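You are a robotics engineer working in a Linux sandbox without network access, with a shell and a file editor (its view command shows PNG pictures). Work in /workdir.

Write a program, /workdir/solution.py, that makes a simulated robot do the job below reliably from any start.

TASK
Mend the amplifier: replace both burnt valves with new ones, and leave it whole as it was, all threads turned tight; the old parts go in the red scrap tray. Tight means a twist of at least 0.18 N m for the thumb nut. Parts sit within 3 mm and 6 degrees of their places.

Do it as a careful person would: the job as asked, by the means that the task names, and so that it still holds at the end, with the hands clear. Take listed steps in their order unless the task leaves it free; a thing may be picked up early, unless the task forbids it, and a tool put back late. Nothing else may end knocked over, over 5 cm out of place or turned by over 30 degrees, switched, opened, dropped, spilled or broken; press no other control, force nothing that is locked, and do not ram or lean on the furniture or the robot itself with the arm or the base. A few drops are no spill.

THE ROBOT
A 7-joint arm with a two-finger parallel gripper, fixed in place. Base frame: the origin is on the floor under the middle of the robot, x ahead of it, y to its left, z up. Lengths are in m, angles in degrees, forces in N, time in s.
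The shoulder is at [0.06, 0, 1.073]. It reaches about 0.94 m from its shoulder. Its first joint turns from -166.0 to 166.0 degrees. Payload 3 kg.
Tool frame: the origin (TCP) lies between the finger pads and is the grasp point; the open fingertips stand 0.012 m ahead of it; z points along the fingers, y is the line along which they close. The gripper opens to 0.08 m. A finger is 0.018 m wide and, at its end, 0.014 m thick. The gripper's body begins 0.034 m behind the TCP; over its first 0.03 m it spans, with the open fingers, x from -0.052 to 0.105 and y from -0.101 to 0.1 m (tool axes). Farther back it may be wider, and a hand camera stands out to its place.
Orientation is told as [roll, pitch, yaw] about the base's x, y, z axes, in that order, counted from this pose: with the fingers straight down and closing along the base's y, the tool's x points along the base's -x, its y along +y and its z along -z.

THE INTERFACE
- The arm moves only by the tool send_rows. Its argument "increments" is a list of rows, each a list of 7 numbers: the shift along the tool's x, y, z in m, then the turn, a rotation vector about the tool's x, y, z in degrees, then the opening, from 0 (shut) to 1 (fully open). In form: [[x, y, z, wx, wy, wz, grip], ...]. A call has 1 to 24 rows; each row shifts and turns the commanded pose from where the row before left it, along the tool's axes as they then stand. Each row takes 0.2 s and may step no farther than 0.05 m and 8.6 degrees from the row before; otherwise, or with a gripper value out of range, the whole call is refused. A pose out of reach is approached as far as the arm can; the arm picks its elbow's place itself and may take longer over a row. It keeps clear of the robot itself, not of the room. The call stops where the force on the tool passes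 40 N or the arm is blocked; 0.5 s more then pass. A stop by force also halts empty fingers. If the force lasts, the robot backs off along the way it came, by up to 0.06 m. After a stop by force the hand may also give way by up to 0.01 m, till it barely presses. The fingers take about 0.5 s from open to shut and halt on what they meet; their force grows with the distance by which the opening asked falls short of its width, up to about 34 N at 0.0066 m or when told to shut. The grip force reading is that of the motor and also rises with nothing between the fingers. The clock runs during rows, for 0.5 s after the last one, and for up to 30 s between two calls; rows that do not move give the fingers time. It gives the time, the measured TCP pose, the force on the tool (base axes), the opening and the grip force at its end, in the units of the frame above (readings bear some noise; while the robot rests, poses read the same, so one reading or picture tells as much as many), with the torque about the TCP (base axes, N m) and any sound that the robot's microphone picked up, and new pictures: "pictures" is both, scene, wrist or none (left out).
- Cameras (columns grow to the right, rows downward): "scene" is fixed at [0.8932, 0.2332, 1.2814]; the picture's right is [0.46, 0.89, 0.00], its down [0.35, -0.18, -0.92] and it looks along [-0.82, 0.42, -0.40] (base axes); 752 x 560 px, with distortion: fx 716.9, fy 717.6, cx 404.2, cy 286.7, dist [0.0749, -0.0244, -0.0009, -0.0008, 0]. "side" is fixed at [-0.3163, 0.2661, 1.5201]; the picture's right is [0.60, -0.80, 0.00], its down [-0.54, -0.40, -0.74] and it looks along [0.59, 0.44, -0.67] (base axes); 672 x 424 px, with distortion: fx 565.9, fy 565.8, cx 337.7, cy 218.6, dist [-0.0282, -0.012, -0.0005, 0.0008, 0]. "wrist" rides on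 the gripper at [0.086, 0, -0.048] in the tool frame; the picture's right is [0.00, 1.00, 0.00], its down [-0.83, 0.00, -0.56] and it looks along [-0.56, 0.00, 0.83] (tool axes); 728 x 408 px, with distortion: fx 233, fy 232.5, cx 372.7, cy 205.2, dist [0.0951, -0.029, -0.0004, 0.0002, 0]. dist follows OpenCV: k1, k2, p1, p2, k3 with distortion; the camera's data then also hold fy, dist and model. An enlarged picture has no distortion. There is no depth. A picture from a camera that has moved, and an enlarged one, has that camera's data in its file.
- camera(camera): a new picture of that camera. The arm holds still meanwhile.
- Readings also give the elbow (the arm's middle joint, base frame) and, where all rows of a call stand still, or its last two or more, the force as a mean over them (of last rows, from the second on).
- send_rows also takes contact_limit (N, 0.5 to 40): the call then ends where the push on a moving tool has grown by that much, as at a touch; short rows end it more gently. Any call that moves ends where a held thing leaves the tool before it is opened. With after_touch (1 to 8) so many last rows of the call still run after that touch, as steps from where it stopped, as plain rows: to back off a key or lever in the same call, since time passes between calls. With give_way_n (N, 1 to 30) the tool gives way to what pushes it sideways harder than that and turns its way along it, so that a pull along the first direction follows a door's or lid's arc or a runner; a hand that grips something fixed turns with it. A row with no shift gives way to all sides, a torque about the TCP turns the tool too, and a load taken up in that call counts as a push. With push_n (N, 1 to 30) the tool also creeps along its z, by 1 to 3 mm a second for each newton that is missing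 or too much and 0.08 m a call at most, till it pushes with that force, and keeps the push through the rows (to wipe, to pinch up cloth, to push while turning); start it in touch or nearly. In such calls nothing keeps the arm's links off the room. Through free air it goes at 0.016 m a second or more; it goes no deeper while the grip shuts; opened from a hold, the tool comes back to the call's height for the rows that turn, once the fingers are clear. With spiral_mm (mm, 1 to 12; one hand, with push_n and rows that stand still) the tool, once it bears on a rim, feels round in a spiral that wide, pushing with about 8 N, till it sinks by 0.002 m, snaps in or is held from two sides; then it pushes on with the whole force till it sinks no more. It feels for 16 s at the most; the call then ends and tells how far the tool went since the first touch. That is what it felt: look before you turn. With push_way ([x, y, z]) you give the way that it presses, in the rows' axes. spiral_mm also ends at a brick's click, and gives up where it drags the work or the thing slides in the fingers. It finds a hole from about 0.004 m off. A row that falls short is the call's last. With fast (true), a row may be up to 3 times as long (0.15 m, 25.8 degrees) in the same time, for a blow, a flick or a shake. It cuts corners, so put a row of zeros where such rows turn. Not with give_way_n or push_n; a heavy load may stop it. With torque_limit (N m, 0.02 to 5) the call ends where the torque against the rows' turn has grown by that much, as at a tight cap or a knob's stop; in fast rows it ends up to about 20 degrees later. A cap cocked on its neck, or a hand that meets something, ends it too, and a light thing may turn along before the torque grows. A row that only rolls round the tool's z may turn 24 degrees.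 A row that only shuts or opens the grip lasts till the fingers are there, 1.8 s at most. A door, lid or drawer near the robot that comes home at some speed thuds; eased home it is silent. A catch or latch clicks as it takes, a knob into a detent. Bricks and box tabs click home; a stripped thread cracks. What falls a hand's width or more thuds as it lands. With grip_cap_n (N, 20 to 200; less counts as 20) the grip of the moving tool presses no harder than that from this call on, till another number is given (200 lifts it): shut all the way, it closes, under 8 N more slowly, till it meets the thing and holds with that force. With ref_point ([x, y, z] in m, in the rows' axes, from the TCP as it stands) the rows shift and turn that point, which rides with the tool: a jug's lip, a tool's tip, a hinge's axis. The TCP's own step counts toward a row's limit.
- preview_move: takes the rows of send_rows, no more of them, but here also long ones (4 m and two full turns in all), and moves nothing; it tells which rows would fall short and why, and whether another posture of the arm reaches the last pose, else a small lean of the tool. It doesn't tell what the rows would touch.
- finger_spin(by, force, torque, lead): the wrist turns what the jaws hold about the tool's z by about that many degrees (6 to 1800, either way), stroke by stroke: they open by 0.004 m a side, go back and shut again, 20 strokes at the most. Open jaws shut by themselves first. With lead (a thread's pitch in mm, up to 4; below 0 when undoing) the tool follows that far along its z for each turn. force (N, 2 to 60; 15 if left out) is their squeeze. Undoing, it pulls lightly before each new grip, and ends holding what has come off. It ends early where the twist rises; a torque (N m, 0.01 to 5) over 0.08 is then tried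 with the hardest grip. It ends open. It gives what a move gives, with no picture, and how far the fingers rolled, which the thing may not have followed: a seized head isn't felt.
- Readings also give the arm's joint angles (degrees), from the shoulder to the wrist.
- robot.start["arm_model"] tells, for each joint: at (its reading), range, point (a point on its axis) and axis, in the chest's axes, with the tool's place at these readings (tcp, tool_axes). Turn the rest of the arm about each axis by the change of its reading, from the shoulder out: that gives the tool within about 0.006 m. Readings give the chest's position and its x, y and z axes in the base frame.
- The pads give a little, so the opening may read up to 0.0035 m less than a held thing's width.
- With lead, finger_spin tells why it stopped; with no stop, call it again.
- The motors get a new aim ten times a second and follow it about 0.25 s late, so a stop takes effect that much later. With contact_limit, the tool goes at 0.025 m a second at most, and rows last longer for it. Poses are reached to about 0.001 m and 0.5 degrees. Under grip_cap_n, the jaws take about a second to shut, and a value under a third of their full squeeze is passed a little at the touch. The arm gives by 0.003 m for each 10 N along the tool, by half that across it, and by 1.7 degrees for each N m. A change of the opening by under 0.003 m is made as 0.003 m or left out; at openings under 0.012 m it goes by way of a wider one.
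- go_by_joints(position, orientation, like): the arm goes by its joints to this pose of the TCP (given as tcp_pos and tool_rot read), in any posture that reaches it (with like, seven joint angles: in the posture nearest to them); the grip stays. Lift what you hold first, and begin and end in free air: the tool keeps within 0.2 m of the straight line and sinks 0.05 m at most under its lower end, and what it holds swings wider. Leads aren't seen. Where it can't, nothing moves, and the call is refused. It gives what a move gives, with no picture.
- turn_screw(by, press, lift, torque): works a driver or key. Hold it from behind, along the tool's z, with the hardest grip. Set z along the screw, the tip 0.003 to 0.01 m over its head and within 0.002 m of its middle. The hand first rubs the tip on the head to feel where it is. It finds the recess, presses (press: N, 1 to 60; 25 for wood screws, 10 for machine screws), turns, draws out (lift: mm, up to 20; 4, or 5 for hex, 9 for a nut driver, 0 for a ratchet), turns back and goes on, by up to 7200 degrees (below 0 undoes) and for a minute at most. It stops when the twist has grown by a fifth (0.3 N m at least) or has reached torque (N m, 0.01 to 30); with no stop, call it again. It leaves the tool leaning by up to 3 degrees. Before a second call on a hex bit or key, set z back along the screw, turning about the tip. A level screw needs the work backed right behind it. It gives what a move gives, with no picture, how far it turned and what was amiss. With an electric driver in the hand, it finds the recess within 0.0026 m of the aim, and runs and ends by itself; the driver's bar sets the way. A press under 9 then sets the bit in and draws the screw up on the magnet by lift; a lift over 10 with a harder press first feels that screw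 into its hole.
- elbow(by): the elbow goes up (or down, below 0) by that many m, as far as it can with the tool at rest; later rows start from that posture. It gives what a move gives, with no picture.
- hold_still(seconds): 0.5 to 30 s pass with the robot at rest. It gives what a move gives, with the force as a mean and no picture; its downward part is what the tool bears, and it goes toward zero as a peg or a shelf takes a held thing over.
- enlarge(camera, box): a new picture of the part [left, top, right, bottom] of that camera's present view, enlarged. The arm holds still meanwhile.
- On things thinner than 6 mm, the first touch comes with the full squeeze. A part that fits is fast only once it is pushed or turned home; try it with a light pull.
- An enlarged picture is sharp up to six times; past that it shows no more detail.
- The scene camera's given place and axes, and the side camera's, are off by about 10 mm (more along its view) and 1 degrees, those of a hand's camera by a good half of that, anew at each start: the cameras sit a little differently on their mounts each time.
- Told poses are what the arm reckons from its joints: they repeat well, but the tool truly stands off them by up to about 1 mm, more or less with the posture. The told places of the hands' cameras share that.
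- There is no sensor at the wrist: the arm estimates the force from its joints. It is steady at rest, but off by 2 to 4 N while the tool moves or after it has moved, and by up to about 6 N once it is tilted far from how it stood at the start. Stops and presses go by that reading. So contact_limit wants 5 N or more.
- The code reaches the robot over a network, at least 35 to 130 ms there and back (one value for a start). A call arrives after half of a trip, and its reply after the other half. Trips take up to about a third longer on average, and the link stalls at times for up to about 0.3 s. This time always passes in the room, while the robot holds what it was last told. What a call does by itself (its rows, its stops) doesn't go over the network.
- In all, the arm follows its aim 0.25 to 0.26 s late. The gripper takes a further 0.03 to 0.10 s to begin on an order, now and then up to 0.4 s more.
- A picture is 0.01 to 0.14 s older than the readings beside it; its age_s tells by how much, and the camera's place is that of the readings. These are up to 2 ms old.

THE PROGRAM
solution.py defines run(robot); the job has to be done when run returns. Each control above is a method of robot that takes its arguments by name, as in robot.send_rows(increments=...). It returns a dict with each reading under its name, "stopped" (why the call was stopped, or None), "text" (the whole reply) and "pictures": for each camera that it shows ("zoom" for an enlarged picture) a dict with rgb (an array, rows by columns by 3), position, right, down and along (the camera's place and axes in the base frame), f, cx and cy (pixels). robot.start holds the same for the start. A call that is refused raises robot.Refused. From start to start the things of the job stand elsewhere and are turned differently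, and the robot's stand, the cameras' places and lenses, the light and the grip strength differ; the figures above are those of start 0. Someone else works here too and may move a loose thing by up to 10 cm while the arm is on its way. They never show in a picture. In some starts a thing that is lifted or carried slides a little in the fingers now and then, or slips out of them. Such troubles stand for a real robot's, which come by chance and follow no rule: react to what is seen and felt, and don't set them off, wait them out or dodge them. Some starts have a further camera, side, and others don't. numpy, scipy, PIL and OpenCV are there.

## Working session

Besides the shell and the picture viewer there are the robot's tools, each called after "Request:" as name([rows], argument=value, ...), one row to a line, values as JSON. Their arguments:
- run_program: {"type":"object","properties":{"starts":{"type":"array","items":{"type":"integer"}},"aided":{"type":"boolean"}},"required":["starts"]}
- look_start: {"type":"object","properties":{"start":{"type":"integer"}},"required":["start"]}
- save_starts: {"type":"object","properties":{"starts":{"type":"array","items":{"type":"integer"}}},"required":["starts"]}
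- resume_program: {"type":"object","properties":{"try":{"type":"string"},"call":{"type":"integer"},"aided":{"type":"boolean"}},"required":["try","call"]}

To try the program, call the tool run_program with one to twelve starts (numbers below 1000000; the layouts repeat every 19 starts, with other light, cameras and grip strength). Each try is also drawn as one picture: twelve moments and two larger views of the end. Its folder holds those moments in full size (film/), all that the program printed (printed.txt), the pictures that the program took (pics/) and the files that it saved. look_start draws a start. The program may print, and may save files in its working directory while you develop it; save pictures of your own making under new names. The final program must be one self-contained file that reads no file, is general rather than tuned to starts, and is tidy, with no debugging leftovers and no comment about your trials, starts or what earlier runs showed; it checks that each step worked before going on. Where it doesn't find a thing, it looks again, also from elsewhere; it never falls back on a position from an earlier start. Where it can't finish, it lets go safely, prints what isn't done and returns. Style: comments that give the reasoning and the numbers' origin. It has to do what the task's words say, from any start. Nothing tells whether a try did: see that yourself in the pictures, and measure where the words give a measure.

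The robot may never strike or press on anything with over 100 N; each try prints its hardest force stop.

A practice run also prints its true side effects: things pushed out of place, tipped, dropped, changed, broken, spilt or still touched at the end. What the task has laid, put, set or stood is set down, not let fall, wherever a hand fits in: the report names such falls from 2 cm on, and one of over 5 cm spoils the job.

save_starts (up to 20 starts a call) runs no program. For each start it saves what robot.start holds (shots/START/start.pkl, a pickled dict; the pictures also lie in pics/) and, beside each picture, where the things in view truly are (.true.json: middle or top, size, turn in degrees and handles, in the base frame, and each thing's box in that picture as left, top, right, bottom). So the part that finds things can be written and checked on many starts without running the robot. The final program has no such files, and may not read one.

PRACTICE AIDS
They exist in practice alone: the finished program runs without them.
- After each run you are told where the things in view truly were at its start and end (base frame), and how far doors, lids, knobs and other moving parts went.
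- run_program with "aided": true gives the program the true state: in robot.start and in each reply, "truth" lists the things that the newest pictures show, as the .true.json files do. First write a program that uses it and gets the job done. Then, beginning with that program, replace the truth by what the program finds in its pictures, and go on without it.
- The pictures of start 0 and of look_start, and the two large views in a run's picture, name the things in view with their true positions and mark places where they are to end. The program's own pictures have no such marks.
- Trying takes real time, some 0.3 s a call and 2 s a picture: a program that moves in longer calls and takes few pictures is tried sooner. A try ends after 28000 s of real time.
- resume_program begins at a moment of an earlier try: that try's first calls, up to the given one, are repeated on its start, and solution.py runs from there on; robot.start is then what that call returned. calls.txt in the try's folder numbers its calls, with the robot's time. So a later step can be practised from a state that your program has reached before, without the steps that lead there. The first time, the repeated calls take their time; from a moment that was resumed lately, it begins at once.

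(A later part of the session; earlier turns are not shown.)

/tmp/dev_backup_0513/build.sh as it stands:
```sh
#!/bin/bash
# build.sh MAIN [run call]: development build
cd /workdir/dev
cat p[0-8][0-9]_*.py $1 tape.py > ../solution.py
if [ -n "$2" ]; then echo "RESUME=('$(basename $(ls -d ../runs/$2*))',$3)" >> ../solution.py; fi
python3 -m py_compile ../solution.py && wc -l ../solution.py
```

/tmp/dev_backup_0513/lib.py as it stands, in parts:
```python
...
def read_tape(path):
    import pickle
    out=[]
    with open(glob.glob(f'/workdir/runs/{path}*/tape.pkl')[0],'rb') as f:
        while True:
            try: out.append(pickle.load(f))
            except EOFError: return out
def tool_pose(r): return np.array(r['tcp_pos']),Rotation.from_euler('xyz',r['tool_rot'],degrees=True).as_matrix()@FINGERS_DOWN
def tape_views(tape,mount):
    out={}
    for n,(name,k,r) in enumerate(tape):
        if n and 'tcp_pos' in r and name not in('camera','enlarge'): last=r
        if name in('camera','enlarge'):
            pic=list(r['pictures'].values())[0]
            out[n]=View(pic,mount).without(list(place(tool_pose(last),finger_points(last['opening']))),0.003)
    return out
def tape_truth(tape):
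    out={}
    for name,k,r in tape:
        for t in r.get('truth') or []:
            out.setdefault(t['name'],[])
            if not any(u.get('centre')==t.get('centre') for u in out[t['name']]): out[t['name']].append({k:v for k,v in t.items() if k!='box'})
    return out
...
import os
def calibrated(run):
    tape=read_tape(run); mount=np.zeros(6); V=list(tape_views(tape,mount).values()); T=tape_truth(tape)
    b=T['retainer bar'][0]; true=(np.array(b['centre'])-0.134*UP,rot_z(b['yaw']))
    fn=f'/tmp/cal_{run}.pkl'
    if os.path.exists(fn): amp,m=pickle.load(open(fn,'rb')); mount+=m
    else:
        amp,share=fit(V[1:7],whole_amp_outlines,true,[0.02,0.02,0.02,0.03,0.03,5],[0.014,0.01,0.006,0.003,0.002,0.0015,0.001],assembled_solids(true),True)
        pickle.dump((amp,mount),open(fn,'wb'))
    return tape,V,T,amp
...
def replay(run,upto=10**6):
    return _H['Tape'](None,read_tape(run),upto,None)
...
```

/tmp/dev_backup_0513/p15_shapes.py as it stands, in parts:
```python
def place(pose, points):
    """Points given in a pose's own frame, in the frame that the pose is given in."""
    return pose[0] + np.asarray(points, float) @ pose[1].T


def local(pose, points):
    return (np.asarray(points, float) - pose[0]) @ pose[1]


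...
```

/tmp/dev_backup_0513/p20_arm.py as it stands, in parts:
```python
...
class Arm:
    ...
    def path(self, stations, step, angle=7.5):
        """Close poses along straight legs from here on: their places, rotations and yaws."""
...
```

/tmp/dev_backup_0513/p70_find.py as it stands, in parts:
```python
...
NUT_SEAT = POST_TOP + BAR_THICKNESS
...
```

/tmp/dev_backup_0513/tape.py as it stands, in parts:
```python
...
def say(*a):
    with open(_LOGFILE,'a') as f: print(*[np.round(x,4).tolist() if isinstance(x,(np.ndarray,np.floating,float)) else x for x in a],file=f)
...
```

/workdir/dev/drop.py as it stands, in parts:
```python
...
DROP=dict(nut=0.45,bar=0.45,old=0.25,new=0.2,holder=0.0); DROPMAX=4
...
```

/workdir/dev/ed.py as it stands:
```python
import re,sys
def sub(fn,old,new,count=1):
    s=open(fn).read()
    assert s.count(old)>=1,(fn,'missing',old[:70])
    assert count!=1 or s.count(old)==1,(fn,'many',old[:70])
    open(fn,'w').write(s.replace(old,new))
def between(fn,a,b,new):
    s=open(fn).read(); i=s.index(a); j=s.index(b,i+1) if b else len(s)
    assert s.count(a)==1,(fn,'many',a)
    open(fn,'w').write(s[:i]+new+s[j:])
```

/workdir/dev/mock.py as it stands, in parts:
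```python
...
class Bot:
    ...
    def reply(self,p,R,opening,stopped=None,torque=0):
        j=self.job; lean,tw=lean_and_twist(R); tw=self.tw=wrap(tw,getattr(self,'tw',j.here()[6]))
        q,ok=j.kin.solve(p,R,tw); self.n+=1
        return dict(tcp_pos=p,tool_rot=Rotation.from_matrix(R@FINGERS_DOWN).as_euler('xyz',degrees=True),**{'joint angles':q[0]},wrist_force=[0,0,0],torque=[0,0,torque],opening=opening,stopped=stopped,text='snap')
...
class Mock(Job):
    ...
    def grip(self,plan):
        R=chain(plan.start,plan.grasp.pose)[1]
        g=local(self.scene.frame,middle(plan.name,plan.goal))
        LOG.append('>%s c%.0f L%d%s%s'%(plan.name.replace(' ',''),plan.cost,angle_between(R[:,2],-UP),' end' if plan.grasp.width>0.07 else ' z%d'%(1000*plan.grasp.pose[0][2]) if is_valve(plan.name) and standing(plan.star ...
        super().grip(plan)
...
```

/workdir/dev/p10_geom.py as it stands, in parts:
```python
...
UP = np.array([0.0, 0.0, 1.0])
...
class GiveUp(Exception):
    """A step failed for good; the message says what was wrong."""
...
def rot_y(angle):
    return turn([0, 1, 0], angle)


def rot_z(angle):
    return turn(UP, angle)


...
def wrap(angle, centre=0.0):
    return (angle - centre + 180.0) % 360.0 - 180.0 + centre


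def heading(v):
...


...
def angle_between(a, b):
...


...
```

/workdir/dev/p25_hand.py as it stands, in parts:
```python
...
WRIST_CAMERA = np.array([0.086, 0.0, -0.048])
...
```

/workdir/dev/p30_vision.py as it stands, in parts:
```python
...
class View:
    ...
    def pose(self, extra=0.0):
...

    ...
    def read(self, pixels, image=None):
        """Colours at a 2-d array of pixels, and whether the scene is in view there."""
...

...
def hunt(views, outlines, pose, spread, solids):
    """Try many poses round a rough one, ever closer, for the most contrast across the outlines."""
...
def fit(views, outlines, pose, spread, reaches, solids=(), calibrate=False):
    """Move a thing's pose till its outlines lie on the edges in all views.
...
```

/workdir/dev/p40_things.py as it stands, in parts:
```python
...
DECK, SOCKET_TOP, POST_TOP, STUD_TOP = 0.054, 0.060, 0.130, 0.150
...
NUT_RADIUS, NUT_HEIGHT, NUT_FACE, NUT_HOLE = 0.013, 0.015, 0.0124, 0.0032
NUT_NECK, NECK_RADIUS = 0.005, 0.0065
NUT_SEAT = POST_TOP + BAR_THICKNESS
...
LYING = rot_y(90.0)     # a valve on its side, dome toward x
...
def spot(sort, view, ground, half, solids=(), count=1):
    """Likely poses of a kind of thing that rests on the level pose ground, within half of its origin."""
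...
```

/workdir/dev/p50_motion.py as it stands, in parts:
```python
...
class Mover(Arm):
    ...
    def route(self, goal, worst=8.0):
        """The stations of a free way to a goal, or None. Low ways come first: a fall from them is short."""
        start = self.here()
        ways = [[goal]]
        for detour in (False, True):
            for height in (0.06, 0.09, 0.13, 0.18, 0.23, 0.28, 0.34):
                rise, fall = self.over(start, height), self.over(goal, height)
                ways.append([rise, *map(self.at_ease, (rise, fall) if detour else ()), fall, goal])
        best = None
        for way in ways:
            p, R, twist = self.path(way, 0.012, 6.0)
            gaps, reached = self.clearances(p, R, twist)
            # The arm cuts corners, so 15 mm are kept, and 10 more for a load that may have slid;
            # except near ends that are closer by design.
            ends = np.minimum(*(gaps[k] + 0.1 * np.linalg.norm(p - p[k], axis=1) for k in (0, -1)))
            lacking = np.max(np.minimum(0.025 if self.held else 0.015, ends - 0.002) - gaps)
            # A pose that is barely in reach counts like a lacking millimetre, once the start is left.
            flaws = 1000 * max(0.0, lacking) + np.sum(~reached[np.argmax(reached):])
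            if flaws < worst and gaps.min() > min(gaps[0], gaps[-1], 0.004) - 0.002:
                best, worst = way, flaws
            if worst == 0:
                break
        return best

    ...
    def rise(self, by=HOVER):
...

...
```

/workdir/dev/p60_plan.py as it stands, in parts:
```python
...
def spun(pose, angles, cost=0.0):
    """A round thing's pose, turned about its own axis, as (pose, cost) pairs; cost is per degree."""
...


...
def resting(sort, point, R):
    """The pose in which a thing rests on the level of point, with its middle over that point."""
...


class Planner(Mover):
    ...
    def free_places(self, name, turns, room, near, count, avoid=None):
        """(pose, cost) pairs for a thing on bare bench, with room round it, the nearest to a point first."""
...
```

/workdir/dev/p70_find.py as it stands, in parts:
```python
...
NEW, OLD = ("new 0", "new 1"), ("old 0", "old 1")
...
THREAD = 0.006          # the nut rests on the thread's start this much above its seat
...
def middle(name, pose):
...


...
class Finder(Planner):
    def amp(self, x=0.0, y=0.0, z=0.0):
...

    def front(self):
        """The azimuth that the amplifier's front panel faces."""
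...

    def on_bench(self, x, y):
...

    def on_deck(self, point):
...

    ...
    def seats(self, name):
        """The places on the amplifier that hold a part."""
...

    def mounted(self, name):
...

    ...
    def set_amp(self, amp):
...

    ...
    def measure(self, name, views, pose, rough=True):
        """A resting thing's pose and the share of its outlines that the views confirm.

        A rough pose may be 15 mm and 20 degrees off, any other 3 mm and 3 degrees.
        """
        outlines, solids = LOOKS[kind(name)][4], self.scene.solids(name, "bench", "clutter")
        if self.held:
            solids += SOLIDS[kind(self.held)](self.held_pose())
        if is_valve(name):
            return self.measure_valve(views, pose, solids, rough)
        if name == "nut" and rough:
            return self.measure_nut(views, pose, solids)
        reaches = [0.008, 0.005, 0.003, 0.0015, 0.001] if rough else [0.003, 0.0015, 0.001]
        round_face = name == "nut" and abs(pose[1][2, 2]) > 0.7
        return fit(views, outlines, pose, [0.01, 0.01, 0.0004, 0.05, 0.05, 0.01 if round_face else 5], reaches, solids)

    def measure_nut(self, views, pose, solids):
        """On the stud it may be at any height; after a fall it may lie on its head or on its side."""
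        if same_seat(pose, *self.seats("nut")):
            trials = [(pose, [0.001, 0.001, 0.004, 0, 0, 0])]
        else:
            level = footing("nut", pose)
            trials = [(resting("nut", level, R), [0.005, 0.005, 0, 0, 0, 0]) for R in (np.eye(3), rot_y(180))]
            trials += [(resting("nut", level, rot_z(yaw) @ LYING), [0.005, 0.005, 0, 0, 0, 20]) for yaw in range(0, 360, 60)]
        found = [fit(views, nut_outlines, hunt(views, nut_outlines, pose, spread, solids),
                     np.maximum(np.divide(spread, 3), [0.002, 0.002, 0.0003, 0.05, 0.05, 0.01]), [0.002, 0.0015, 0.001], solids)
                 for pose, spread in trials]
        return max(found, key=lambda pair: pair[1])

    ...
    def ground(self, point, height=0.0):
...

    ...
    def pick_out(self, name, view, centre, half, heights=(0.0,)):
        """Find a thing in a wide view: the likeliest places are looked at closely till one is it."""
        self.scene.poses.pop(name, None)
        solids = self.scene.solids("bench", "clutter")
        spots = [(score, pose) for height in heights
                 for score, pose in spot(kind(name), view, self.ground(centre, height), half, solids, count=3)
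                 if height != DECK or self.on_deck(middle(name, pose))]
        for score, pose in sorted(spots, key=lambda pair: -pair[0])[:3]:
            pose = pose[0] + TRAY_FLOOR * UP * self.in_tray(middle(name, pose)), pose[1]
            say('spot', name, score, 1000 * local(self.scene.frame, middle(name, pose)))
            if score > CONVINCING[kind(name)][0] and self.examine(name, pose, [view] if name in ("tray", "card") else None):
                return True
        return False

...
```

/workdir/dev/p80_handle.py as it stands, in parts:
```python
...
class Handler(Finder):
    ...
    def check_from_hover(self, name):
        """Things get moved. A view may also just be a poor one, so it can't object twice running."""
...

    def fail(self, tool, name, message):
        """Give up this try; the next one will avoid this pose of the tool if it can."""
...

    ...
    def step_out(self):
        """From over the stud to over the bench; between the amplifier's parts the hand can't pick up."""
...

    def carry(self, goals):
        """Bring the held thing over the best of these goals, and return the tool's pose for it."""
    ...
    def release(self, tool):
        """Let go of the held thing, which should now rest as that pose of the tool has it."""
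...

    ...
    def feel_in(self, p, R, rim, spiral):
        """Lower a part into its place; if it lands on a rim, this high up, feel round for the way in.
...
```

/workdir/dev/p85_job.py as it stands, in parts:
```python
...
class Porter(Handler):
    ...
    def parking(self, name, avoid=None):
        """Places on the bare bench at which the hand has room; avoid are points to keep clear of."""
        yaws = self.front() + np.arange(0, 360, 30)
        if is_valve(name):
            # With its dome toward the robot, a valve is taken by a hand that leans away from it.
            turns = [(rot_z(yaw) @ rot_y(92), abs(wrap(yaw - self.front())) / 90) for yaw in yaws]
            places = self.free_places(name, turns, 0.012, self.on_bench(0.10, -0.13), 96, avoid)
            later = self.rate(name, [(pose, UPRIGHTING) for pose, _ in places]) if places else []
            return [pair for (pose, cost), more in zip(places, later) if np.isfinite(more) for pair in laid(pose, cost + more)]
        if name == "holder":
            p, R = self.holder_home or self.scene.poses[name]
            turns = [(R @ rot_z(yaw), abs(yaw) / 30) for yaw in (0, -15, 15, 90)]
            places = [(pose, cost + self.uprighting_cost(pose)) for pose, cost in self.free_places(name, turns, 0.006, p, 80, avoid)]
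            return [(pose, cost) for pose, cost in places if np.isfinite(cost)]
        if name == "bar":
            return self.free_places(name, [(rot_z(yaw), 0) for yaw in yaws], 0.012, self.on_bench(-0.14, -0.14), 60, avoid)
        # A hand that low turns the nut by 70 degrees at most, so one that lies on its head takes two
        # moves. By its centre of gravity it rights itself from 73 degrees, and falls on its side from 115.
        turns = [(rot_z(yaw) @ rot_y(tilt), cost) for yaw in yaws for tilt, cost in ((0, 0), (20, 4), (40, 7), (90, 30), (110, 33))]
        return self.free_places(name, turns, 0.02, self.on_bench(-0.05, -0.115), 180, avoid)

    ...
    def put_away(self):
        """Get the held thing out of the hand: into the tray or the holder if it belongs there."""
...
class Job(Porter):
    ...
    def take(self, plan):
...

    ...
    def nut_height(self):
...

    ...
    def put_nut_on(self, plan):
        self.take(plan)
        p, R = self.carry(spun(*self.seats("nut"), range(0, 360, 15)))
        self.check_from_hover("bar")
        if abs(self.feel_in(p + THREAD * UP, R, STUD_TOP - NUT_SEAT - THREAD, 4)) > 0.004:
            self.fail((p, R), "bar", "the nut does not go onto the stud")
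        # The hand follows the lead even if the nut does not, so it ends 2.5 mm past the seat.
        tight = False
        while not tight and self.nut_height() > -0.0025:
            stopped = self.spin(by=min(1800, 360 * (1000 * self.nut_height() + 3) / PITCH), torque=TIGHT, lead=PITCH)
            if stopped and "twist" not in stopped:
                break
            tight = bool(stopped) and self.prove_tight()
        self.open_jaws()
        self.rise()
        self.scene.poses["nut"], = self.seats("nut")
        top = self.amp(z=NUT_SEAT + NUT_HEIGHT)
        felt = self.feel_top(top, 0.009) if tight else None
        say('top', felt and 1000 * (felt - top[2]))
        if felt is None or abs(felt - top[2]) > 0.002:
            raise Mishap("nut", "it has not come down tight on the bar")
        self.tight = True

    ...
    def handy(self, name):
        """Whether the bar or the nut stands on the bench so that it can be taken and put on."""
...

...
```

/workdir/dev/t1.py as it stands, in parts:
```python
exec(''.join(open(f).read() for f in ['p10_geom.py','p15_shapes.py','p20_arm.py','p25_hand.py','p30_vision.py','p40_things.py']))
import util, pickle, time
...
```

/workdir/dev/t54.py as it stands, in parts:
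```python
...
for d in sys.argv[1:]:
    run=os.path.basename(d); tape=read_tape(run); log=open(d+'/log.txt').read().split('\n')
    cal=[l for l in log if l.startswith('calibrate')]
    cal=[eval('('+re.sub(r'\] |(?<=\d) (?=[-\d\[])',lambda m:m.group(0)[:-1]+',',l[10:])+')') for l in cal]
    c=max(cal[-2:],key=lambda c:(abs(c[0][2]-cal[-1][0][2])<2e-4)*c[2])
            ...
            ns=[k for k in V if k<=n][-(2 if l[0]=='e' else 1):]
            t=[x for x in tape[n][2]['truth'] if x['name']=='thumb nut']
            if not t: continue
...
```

```bash
cd /workdir/dev; for r in 025_start26 025_start45 025_start7; do ./lg $r 20 45 | cut -c1-140; python3 - $r <<'E'
from lib import *
T=tape_truth(read_tape(sys.argv[1])); b=T['retainer bar'][0]; amp=(np.array(b['centre'])-0.134*UP,rot_z(b['yaw']))
for n in ('valve holder','power valve'):
    for t in T[n]: print(n,np.round(1000*local(amp,t['centre']),1),t['yaw']-b['yaw'])
E
done; W=560 C=3 ./pv 025_start45 23 25 27
```

```text
@21 spot card 1.0 [363.0,147.0,8.0]
@21 examine card 0.8461 [362.5908,150.0962,8.002] -0.6688
@23 spot tray 0.9074 [283.307,-103.1948,8.0]
@23 examine tray 1.0 [282.6889,-105.4601,7.811] 5.8548
@23 spot holder 1.066 [248.0,66.0,8.0]
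@27 examine holder 0.6181 [250.8657,72.4877,8.1735] 152.2831
@31 examine new 0 0.7152 [282.2631,58.4788,53.1955] 152.2831
@31 examine new 1 0.2481 [216.9868,91.2343,53.1906] 152.2831
@33 spot new 1 0.9703 [344.9843,49.8614,16.0]
@39 examine new 1 0.6192 [344.6153,42.592,15.4272] -98.1788
@39 PLAN nut 0.0344 [0.0,0.0,14.8] [0.0,0.0,-1.0] 26.0 goal [0.0,0.0,146.0]
@41 confirm nut 0.8974 [-0.1053,-0.5895,0.1702] 0.0
@42 lower [0.8603,0.1682,-0.3772]
@43 Traceback (most recent call last):
@43   File "solution.py",line 2359,in run
@43     try: _run(TAPE)
@43          ~~~~^^^^^^
@43   File "solution.py",line 2280,in run
@43     job.mend()
@43     ~~~~~~~~^^
@43   File "solution.py",line 2254,in mend
@43     self.advance(steps)
@43     ~~~~~~~~~~~~^^^^^^^
@43   File "solution.py",line 2230,in advance
@43     if action():
@43        ~~~~~~^^
@43   File "solution.py",line 2220,in do_step
@43     doer(plan)
@43     ~~~~^^^^^^
@43   File "solution.py",line 2035,in take_nut_off
@43     self.move([*p[:2],p[2] + min(turned,THREAD)],self.R)
@43     ~~~~~~~~~^^^^^^^^^^^^^^^^^^^^^^^^^^^^^^^^^^^^^^^^^^^^^^
@43   File "solution.py",line 295,in move
@43     return self.go([self.station(p,self.R if R is None else R,self.q)],step,**options)
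@43            ~~~~~~~^^^^^^^^^^^^^^^^^^^^^^^^^^^^^^^^^^^^^^^^^^^^^^^^^^^^^^^^^^^^^^^^^^^^^^^^
@43   File "solution.py",line 291,in go
@43     return self.send(steps,**options)
@43            ~~~~~~~~~^^^^^^^^^^^^^^^^^^
@43   File "solution.py",line 2302,in _s
@43     if self.held and getattr(self,'_left',None) is not None and not o and np.abs(steps).max()>0:
@43                                                                           ~~~~~~~~~~~~~~~~~^^
@43     return umr_maximum(a,axis,None,out,keepdims,initial,where)
@43 ValueError: zero-size array to reduction operation maximum which has no identity
@43 
valve holder [251.7  72.1  12. ] -26.0
power valve [344.4  41.7  15. ] -18.0
power valve [282.1  57.3  53. ] -26.0
@21 spot card 1.0 [361.0,147.0,8.0]
@21 examine card 0.8696 [362.8345,149.3143,7.9804] -0.6458
@23 spot tray 0.8703 [281.4469,-103.9517,8.0]
@23 examine tray 1.0 [282.7689,-105.8709,7.7346] 5.8546
@23 spot holder 1.0465 [248.0,64.0,8.0]
@27 examine holder 0.4338 [248.9365,66.0213,8.1297] 154.3831
@27 spot holder 0.6825 [258.0,82.0,8.0]
@27 spot holder 0.5747 [202.0,56.0,8.0]
@29 spot holder 1.0706 [252.0,72.0,8.0]
@33 examine holder 0.8007 [252.023,72.5229,8.0941] 154.0671
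@37 examine new 0 0.7727 [282.3929,57.7447,53.1108] 154.0671
@37 examine new 1 0.2415 [217.4809,90.4593,53.1124] 154.0671
@39 spot new 1 0.978 [344.9843,47.8614,16.0]
@45 examine new 1 0.681 [345.2793,42.1167,15.6458] -98.1775
@45 PLAN nut 0.0348 [0.0,0.0,14.8] [0.0,0.0,-1.0] 26.0 goal [0.0,0.0,146.0]
valve holder [251.7  72.1  12. ] -26.0
power valve [344.4  41.7  15. ] -18.0
power valve [282.1  57.3  53. ] -26.0
@21 spot card 1.0 [361.0,147.0,8.0]
@21 examine card 0.8647 [362.6141,148.7999,8.0004] -0.6697
@23 spot tray 0.9002 [283.3328,-103.2045,8.0]
@23 examine tray 1.0 [282.7034,-105.3881,7.5815] 5.9478
@23 spot holder 0.9762 [250.0,68.0,8.0]
@27 examine holder 0.5422 [251.0602,71.393,7.975] 151.7774
@31 examine new 0 0.6835 [282.2682,58.1405,52.9619] 151.7774
@31 examine new 1 0.2514 [217.9223,91.7426,52.9712] 151.7774
@33 spot new 1 0.9833 [346.9687,47.1589,16.0]
@39 examine new 1 0.577 [344.1747,41.7753,15.5179] -98.5879
@39 PLAN nut 0.0349 [0.0,0.0,14.8] [0.0,0.0,-1.0] 26.0 goal [0.0,0.0,146.0]
@41 confirm nut 0.8314 [-0.0119,0.1946,0.1585] -0.0
@42 lower [-0.1482,0.0174,-0.1695]
@43 Traceback (most recent call last):
@43   File "solution.py",line 2359,in run
@43     try: _run(TAPE)
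@43          ~~~~^^^^^^
@43   File "solution.py",line 2280,in run
@43     job.mend()
@43     ~~~~~~~~^^
@43   File "solution.py",line 2254,in mend
@43     self.advance(steps)
@43     ~~~~~~~~~~~~^^^^^^^
@43   File "solution.py",line 2230,in advance
@43     if action():
@43        ~~~~~~^^
@43   File "solution.py",line 2220,in do_step
@43     doer(plan)
@43     ~~~~^^^^^^
@43   File "solution.py",line 2035,in take_nut_off
@43     self.move([*p[:2],p[2] + min(turned,THREAD)],self.R)
@43     ~~~~~~~~~^^^^^^^^^^^^^^^^^^^^^^^^^^^^^^^^^^^^^^^^^^^^^^
@43   File "solution.py",line 295,in move
@43     return self.go([self.station(p,self.R if R is None else R,self.q)],step,**options)
@43            ~~~~~~~^^^^^^^^^^^^^^^^^^^^^^^^^^^^^^^^^^^^^^^^^^^^^^^^^^^^^^^^^^^^^^^^^^^^^^^^
@43   File "solution.py",line 291,in go
@43     return self.send(steps,**options)
@43            ~~~~~~~~~^^^^^^^^^^^^^^^^^^
@43   File "solution.py",line 2302,in _s
@43     if self.held and getattr(self,'_left',None) is not None and not o and np.abs(steps).max()>0:
@43                                                                           ~~~~~~~~~~~~~~~~~^^
@43     return umr_maximum(a,axis,None,out,keepdims,initial,where)
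@43 ValueError: zero-size array to reduction operation maximum which has no identity
@43 
valve holder [251.7  72.1  12. ] -26.0
power valve [344.4  41.7  15. ] -18.0
power valve [282.1  57.3  53. ] -26.0
```

View /workdir/pics/a.png

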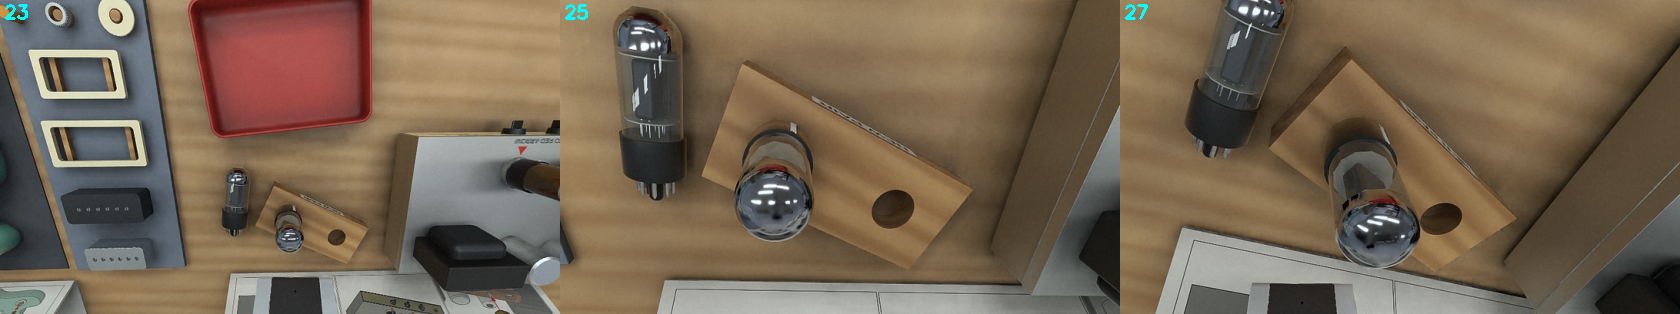

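```bash
cd /workdir/dev; cat > t55.py <<'E'
from lib import *
import lib,os
lib.say=lambda *a:None
import __main__
for d in sys.argv[1:]:
    run=os.path.basename(d); tape=read_tape(run)[:40]; log=open(d+'/log.txt').read().split('\n')
    import re
    cal=[l for l in log if l.startswith('calibrate')]
    cal=[eval('('+re.sub(r'\] |(?<=\d) (?=[-\d\[])',lambda m:m.group(0)[:-1]+',',l[10:])+')') for l in cal]
    c=max(cal[-2:],key=lambda c:(abs(c[0][2]-cal[-1][0][2])<2e-4)*c[2])
    j=Job(replay(run)); j.mount[:]=c[3]; j.set_amp((np.array(c[0]),rot_z(c[1])))
    V=tape_views(tape,j.mount)
    def fix(n):
        last=[r for nm,k,r in tape[:n] if 'tcp_pos' in r and nm not in('camera','enlarge')][-1]
        V[n].told=place(tool_pose(last),WRIST_CAMERA),V[n].told[1]; return V[n]
    n=0
    for l in log:
        if l.startswith('#'): n=int(l.split()[0][1:])
        if l.startswith('examine holder'): break
    ns=[k for k in V if k<=n][-3:]; wide,*views=[fix(k) for k in ns]
    solids=j.scene.solids('bench','clutter')
    s0,p=spot('holder',wide,j.ground(j.amp(0.29,0.03)),0.12,solids)[0]
    t=tape_truth(tape)['valve holder'][0]
    def rep(q,s): return '%.2f %s %.1f'%(s,np.round(1000*(q[0]-t['centre'])[:2],1).tolist(),wrap(2*(heading(q[1][:,0])-t['yaw']))/2)
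    a=fit(views,holder_outlines,p,[0.01,0.01,0.0004,0.05,0.05,5],[0.008,0.005,0.003,0.0015,0.001],solids)
    h=hunt(views,holder_outlines,p,[0.005,0.005,0,0,0,4],solids)
    b=fit(views,holder_outlines,h,[0.01,0.01,0.0004,0.05,0.05,5],[0.003,0.0015,0.001],solids)
    print(run,rep(p,s0),'|',rep(*a),'|',rep(*b),flush=True)
E
export OMP_NUM_THREADS=1; (python3 t55.py ../runs/024_* ../runs/022_* > /tmp/a.txt &  python3 t55.py ../runs/02[35]_*   > /tmp/b.txt; wait); cat /tmp/a.txt /tmp/b.txt | sed 's/, /,/g'
```

```text
024_start77 1.48 [1.0,1.1] -1.1 | 0.92 [0.3,-0.5] 0.2 | 0.92 [0.3,-0.5] 0.2
024_start80 1.41 [1.3,-0.5] 0.1 | 0.95 [0.4,0.0] 0.1 | 0.95 [0.4,0.0] 0.1
024_start81 1.50 [0.4,1.8] -3.0 | 0.99 [0.1,-0.1] -0.6 | 0.99 [0.1,-0.1] -0.6
024_start82 1.49 [1.0,-1.3] -0.1 | 0.96 [0.7,-0.8] -0.1 | 0.96 [0.7,-0.8] -0.1
024_start84 1.57 [0.4,1.7] -1.0 | 1.00 [-0.2,0.5] 0.6 | 1.00 [-0.2,0.5] 0.6
024_start85 1.57 [0.5,0.8] -1.0 | 0.98 [0.1,0.1] 0.4 | 0.98 [0.1,0.1] 0.4
024_start86 1.65 [1.4,0.9] -0.9 | 1.00 [-0.0,-0.3] 0.3 | 1.00 [-0.0,-0.3] 0.3
024_start88 1.48 [-2.8,0.1] 0.2 | 0.94 [-1.1,0.3] 0.0 | 0.93 [-1.1,0.3] 0.0
024_start90 1.56 [1.2,-1.3] -1.0 | 0.99 [0.3,-0.6] 0.2 | 0.99 [0.3,-0.6] 0.2
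024_start94 1.57 [0.0,0.6] -2.1 | 0.96 [-1.4,0.3] -0.7 | 0.95 [-1.4,0.3] -0.6
022_start39 1.48 [2.1,-0.6] -1.1 | 0.94 [0.5,-0.2] 0.2 | 0.94 [0.5,-0.2] 0.2
022_start42 1.40 [0.5,1.2] -3.1 | 0.94 [-0.2,-0.2] -0.1 | 0.94 [-0.2,-0.2] -0.2
022_start43 1.41 [-0.4,1.4] -2.8 | 0.93 [0.0,-0.6] -0.2 | 0.93 [0.0,-0.6] -0.2
022_start44 1.49 [2.6,-0.0] -3.0 | 0.97 [0.4,-0.6] -0.1 | 0.97 [0.4,-0.6] -0.1
022_start45 1.04 [-8.0,-4.4] -1.1 | 0.43 [-5.3,-3.4] 0.2 | 0.76 [0.7,-1.3] -0.1
022_start46 0.01 [-143.7,-23.5] -10.1 | 0.14 [-147.1,-22.6] -10.9 | 0.24 [-158.8,-27.1] -17.5
022_start47 1.59 [0.8,0.5] -1.1 | 0.98 [0.1,0.3] 0.4 | 0.98 [0.1,0.3] 0.4
022_start48 1.66 [1.5,0.2] -0.9 | 1.00 [0.7,0.7] 0.3 | 1.00 [0.7,0.7] 0.3
023_start57 1.44 [2.3,0.2] 0.0 | 0.97 [1.4,-0.5] -0.0 | 0.97 [1.4,-0.5] -0.0
023_start58 1.48 [2.9,-0.9] -1.2 | 0.98 [0.8,-0.5] 0.1 | 0.98 [0.8,-0.5] 0.1
023_start59 0.28 [25.0,86.0] 89.2 | 0.00 [25.0,86.0] 89.2 | 0.00 [25.0,86.0] 89.2
023_start60 1.63 [-0.3,1.0] -1.1 | 0.99 [-0.6,0.0] -0.2 | 0.99 [-0.6,0.0] -0.2
023_start69 1.52 [1.0,-0.9] 0.1 | 0.98 [-0.1,-0.9] 0.0 | 0.98 [-0.1,-0.9] 0.0
023_start72 1.69 [0.6,-0.3] 1.2 | 0.99 [0.3,-0.5] 0.1 | 0.99 [0.3,-0.5] 0.1
025_start11 1.44 [2.1,1.4] -2.9 | 0.96 [-0.3,0.7] 0.0 | 0.96 [-0.3,0.7] 0.0
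025_start26 1.07 [-7.6,-2.2] -1.2 | 0.60 [-0.9,0.5] -2.0 | 0.72 [0.4,0.6] -0.2
025_start45 1.04 [-7.9,-4.3] -1.2 | 0.43 [-5.9,-3.6] 0.3 | 0.77 [0.8,-1.3] -0.1
025_start5 1.52 [1.7,0.2] -3.1 | 0.99 [-0.0,0.0] -0.5 | 0.99 [-0.0,0.0] -0.5
025_start6 1.51 [1.8,0.3] -3.0 | 0.97 [-0.1,0.2] -0.1 | 0.97 [-0.1,0.2] -0.1
025_start7 0.98 [-4.5,-2.0] -4.0 | 0.60 [-1.1,-0.3] -1.8 | 0.75 [0.2,0.0] -0.0
025_start8 1.55 [8.0,1.0] -1.3 | 0.98 [7.2,5.6] 0.2 | 0.98 [7.2,5.6] 0.2
025_start9 1.56 [0.9,1.1] -0.9 | 0.97 [0.1,0.2] 0.5 | 0.97 [0.1,0.2] 0.5
```

```bash
cd /workdir/dev; python3 - <<'E'
from ed import *
sub('p70_find.py','''        reaches = [0.008, 0.005, 0.003, 0.0015, 0.001] if rough else [0.003, 0.0015, 0.001]
        round_face = name == "nut" and abs(pose[1][2, 2]) > 0.7
        return fit(views, outlines, pose, [0.01, 0.01, 0.0004, 0.05, 0.05, 0.01 if round_face else 5], reaches, solids)
''','''        pose = hunt(views, outlines, pose, [0.005, 0.005, 0, 0, 0, 4], solids) if rough else pose
        yaw_doubt = 0.01 if name == "nut" and abs(pose[1][2, 2]) > 0.7 else 5
        return fit(views, outlines, pose, [0.01, 0.01, 0.0004, 0.05, 0.05, yaw_doubt], [0.003, 0.0015, 0.001], solids)
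''')
sub('p50_motion.py','''        ways = [[goal]]
        for detour in (False, True):
            for height in (0.06, 0.09, 0.13, 0.18, 0.23, 0.28, 0.34):
''','''        ways, higher_end = [[goal]], max(start[2], goal[2]) - self.scene.bench
        for detour in (False, True):
            for height in sorted([0.06, 0.09, 0.13, 0.18, 0.205, 0.23, 0.28, 0.34, higher_end]):
''')
E
cat > drop2.py <<'E'
# ---- practice only: cycles bar and nut, and lets them fall ----
exec(open('/workdir/dev/drop.py').read())
DROP.update(nut=0.6,bar=0.6); DROPMAX=6
_off=Job.take_nut_off; _steps=Job.steps; _look=Job.look_again
def _nut_off(self,plan):
    if not hasattr(self,'_n'):
        self._n=0; return _off(self,plan)
    self.grip(plan); self.rise(STUD_TOP-NUT_SEAT+0.006-self.nut_height()); self.step_out(); self.put_away()
def _nut_on(self,plan):
    self.take(plan)
    p,R=self.carry(spun(*self.seats("nut"),range(0,360,15)))
    self.check_from_hover("bar")
    if abs(self.feel_in(p+THREAD*UP,R,STUD_TOP-NUT_SEAT-THREAD,4))>0.004: self.fail((p,R),"bar","the nut does not go onto the stud")
    self.release((p+THREAD*UP,R))
class Enough(BaseException): pass
def _st(self):
    if self.mounted('nut'):
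        self.plugged=set()
        if getattr(self,'_drops',0)>=DROPMAX: say('ENOUGH'); raise GiveUp('enough')
    elif not self.mounted('bar') and self.handy('bar') and self.handy('nut'): self.plugged=set(NEW)
    return _steps(self)
def _tr(self):
    for t in self.reply.get('truth') or []:
        if t['name'] in('thumb nut','retainer bar'): say('TRUTH',t['name'],np.round(1000*local(self.scene.frame,t['centre'])).tolist(),'tilt',t['tilt'],'yaw',round(wrap(t['yaw']-self.front()-90)))
_ex=Job.examine
def _e(self,name,*a):
    r=_ex(self,name,*a)
    if name in('nut','bar'):
        if r: say('  tilt',round(angle_between(self.scene.poses[name][1][:,2],UP)))
        _tr(self)
    return r
Job.take_nut_off=_nut_off; Job.put_nut_on=_nut_on; Job.steps=_st; Job.examine=_e
E
python3 - <<'E'
s=open('/workdir/dev/drop2.py').read().replace("exec(open('/workdir/dev/drop.py').read())",open('/workdir/dev/drop.py').read())
open('/workdir/dev/drop2.py','w').write(s)
E
./build.sh drop2.py
```

```text
2449 ../solution.py
```

Request:
run_program(starts=[5], aided=true)

```text
start 5: the program ran to its end; ended at 675 s after 304 calls; force stops 0; side effects: none; picture: runs/030_start5/film.png
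truly, at the start (base frame, m): retainer bar middle [0.103, 0.654, 0.874], turned -45.0 degrees; power valve middle [0.431, 0.473, 0.755], turned -153.0 degrees; power valve middle [0.38, 0.535, 0.755], turned -4.0 degrees; thumb nut middle [0.103, 0.654, 0.885], turned -45.0 degrees; burnt valve middle [0.076, 0.681, 0.829], turned -45.0 degrees; burnt valve middle [0.129, 0.627, 0.829], turned -45.0 degrees; red scrap tray top [0.217, 0.366, 0.744], turned 140.0 degrees; scrap tray middle [0.217, 0.366, 0.756], turned -40.0 degrees
truly, at the end (base frame, m): retainer bar middle [0.103, 0.654, 0.874], turned -45.0 degrees; power valve middle [0.431, 0.473, 0.755], turned -153.0 degrees; power valve middle [0.38, 0.535, 0.755], turned -4.0 degrees; thumb nut middle [-0.012, 0.606, 0.75], turned 128.0 degrees; burnt valve middle [0.076, 0.681, 0.829], turned -45.0 degrees; burnt valve middle [0.129, 0.627, 0.829], turned -45.0 degrees; red scrap tray top [0.217, 0.366, 0.744], turned 140.0 degrees; leaflet middle [0.351, 0.725, 0.882], turned -45.0 degrees; amplifier chassis middle [0.127, 0.679, 0.815], turned -45.0 degrees; valve holder middle [0.327, 0.498, 0.752], turned -45.0 degrees; scrap tray middle [0.217, 0.366, 0.756], turned -40.0 degrees
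nut: it slipped out of the fingers
nut: it slipped out of the fingers
Giving up: nut was not found.
Not done: old 0 is not in the tray; old 1 is not in the tray; new 0 is not plugged in; new 1 is not plugged in; the nut is not back on tight
```

```bash
cd /workdir/dev; cat > dr <<'E'
#!/bin/bash
for d in /workdir/runs/$1*; do r=$(basename $d); echo "== $r"; ./lg $r | awk '/DROPPED|slipped/{k=1} /PLAN/&&k{print $1,$2,$3,$4; k=0;next} (k&&/DROPPED|examine|tilt /)||/MISHAP|GIVEUP|Error/' | grep -v "slipped out" | sed -E 's/([0-9]\.[0-9]{2})[0-9]+/\1/g; s/Traceback.*//; s/\.0([],])/\1/g' | awk '$0!=p{print} {p=$0}' | cut -c1-130; done
E
chmod +x dr; ./dr 030
```

```text
== 030_start5
@179 DROPPED nut [-10.38,-26.12,194.60]
@184 examine nut 0.10 [-1.24,-2.71,152.97] -0.0
@184 TRUTH retainer bar [0,0,134] tilt 0 yaw 0
@184 TRUTH thumb nut [-10,-100,7] tilt 0 yaw -49
@190 examine nut 0.96 [-10.93,-99.35,7.99] 45.04
@190   tilt 0
@190 TRUTH retainer bar [0,0,134] tilt 0 yaw 0
@190 TRUTH thumb nut [-10,-100,7] tilt 0 yaw -49
@190 PLAN nut 1.63
@216 DROPPED nut [-0.51,-79.93,170.70]
@223 examine nut 0.79 [-31.69,-127.44,12.94] 134.29
@223   tilt 90
@223 TRUTH retainer bar [0,0,134] tilt 0 yaw 0
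@223 TRUTH thumb nut [-31,-128,12] tilt 90 yaw -139
@223 PLAN nut 16.55
@303 GIVEUP nut was not found 
```

```bash
cd /workdir/dev; ./lg 030_start5 223 310 | cut -c1-170 | head -60; W=400 C=4 ./pv 030_start5 $(ALL=1 ./lg 030_start5 221 245 | grep -E "enlarge|camera" | sed 's/^#\([0-9]*\).*/\1/' | head -8)
```

```text
@223 examine nut 0.7978 [-31.6934,-127.4433,12.9482] 134.2934
@223   tilt 90
@223 TRUTH retainer bar [0.0,0.0,134.0] tilt 0 yaw 0
@223 TRUTH thumb nut [-31.0,-128.0,12.0] tilt 90 yaw -139
@223 PLAN nut 16.5559 [-11.0,0.0,10.0] [1.0,0.0,-0.0] 26.0 goal [-45.6428,-116.1133,10.6544]
@227 confirm nut 0.8404 [-0.1892,-0.0702,-0.0838] -1.9809
@228 lower [0.8408,-0.3224,-0.4814]
#233 send_r 24r contact=6.0 t581 [-0.0198,0.6023,0.7606] [0,50,-165] F [1,1,1] Tz -0.1 o 0.0234 39 q [115,46,-8,104,-59,54,-39] stopped in row 21: TOUCH
@233 lower [-1.2088,-0.3293,0.9511]
@239 examine nut 0.5119 [-45.0346,-117.3982,12.993] 90.1715
@239 TRUTH retainer bar [0.0,0.0,134.0] tilt 0 yaw 0
@239 TRUTH thumb nut [-47.0,-115.0,10.0] tilt 42 yaw 173
@241 spot nut 0.99 [-45.6428,-116.1133,8.0]
@245 examine nut 0.5177 [-45.3105,-116.456,13.0174] -26.4743
@245 TRUTH retainer bar [0.0,0.0,134.0] tilt 0 yaw 0
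@245 TRUTH thumb nut [-47.0,-115.0,10.0] tilt 42 yaw 173
@245 spot nut 0.733 [-125.6428,-228.1133,8.0]
@249 examine nut 0.3918 [-136.1417,-236.0483,13.0117] 175.6973
@249 TRUTH retainer bar [0.0,0.0,134.0] tilt 0 yaw 0
@249 TRUTH thumb nut [-47.0,-115.0,10.0] tilt 42 yaw 173
@249 spot nut 0.6594 [70.3572,-230.1133,8.0]
@253 examine nut 0.3159 [67.89,-236.3872,12.9923] -31.544
@253 TRUTH retainer bar [0.0,0.0,134.0] tilt 0 yaw 0
@253 TRUTH thumb nut [-47.0,-115.0,10.0] tilt 42 yaw 173
@255 spot nut 0.0057 [308.0,74.0,8.0]
@255 spot nut 0.005 [312.0,94.0,8.0]
@255 spot nut 0.0008 [338.0,94.0,8.0]
@257 spot nut 0.9956 [-46.0,-116.0,8.0]
@261 examine nut 0.5187 [-45.8155,-116.3045,13.016] -118.0639
@261 TRUTH retainer bar [0.0,0.0,134.0] tilt 0 yaw 0
@261 TRUTH thumb nut [-47.0,-115.0,10.0] tilt 42 yaw 173
@261 spot nut 0.7745 [-96.0,-230.0,8.0]
@265 examine nut 0.2812 [-91.8451,-247.6307,12.9992] 15.1618
@265 TRUTH retainer bar [0.0,0.0,134.0] tilt 0 yaw 0
@265 TRUTH thumb nut [-47.0,-115.0,10.0] tilt 42 yaw 173
@265 spot nut 0.6521 [130.0,-230.0,8.0]
@269 examine nut 0.3416 [112.2975,-232.2457,13.0082] -93.3792
@269 TRUTH retainer bar [0.0,0.0,134.0] tilt 0 yaw 0
@269 TRUTH thumb nut [-47.0,-115.0,10.0] tilt 42 yaw 173
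@271 spot nut 0.0 [-150.0,-70.0,8.0]
@271 spot nut 0.0 [-128.0,-70.0,8.0]
@271 spot nut 0.0 [-108.0,-70.0,8.0]
@273 spot nut 1.0 [-45.6428,-114.1133,8.0]
@277 examine nut 0.552 [-45.0254,-117.4405,12.9673] 93.8676
@277 TRUTH retainer bar [0.0,0.0,134.0] tilt 0 yaw 0
@277 TRUTH thumb nut [-47.0,-115.0,10.0] tilt 42 yaw 173
@277 spot nut 0.478 [-147.6428,-238.1133,8.0]
@281 examine nut 0.3785 [-153.1567,-238.2178,13.0112] -167.7382
@281 TRUTH retainer bar [0.0,0.0,134.0] tilt 0 yaw 0
@281 TRUTH thumb nut [-47.0,-115.0,10.0] tilt 42 yaw 173
@281 spot nut 0.398 [-107.6428,-216.1133,8.0]
@285 examine nut 0.2508 [-102.3138,-232.7462,13.0106] 179.925
@285 TRUTH retainer bar [0.0,0.0,134.0] tilt 0 yaw 0
@285 TRUTH thumb nut [-47.0,-115.0,10.0] tilt 42 yaw 173
@287 spot nut 0.0111 [438.0,-144.0,8.0]
@287 spot nut 0.0 [306.0,-152.0,12.0]
@287 spot nut 0.0 [160.0,-148.0,8.0]
@289 spot nut 1.0 [-44.0,-114.0,8.0]
@293 examine nut 0.525 [-45.1024,-117.3508,12.9791] 91.7794
@293 TRUTH retainer bar [0.0,0.0,134.0] tilt 0 yaw 0
```

View /workdir/pics/a.png

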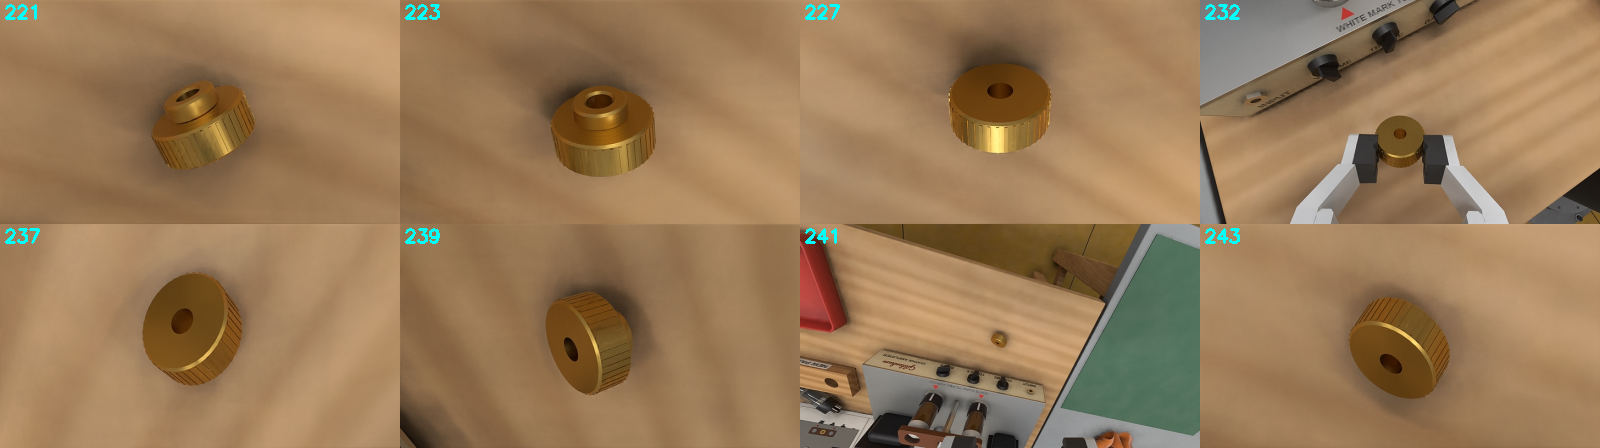

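```bash
cd /workdir/dev; python3 - <<'E'
from ed import *
sub('p70_find.py','''            trials += [(resting("nut", level, rot_z(yaw) @ LYING), [0.005, 0.005, 0, 0, 0, 20]) for yaw in range(0, 360, 60)]
''','''            trials += [(resting("nut", level, rot_z(yaw) @ rot_y(tilt)), [0.005, 0.005, 0, 0, 0, 20])
                       for yaw in range(0, 360, 60) for tilt in (NUT_LEAN, 90)]
''')
sub('p70_find.py','after a fall it may lie on its head or on its side."""','after a fall it may lie on its head or side, or lean."""')
sub('p70_find.py','abs(pose[1][2, 2]) > 0.7 else 5','abs(pose[1][2, 2]) > 0.9 else 5')
sub('p40_things.py','NUT_NECK, NECK_RADIUS = 0.005, 0.0065','NUT_NECK, NECK_RADIUS, NUT_LEAN = 0.005, 0.0065, 42.0      # at that tilt it rests on both rims')
between('p85_job.py','        # A hand that low turns the nut','        return self.free_places(name, turns, 0.02','''        # A hand that low turns the nut by 70 degrees at most, so righting it may take two moves. By its
        # centre of gravity it falls upright from 36 degrees, and onto its side from 115. Its top then
        # had best face the robot.
        turns = [(rot_z(yaw) @ rot_y(tilt), cost + (tilt > 30) * abs(wrap(yaw - self.front())) / 45) for yaw in yaws
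                 for tilt, cost in ((0, 0), (15, 3), (28, 6), (NUT_LEAN, 20), (90, 30), (110, 33))]
''')
sub('p85_job.py','self.on_bench(-0.05, -0.115), 180, avoid)','self.on_bench(-0.05, -0.115), 216, avoid)')
sub('p70_find.py','''                 if height != DECK or self.on_deck(middle(name, pose))]''','''                 if (self.on_deck(middle(name, pose)) if height else local(self.scene.frame, pose[0])[1] > self.scene.edge)]''')
E
./build.sh drop2.py
```

```text
2452 ../solution.py
```

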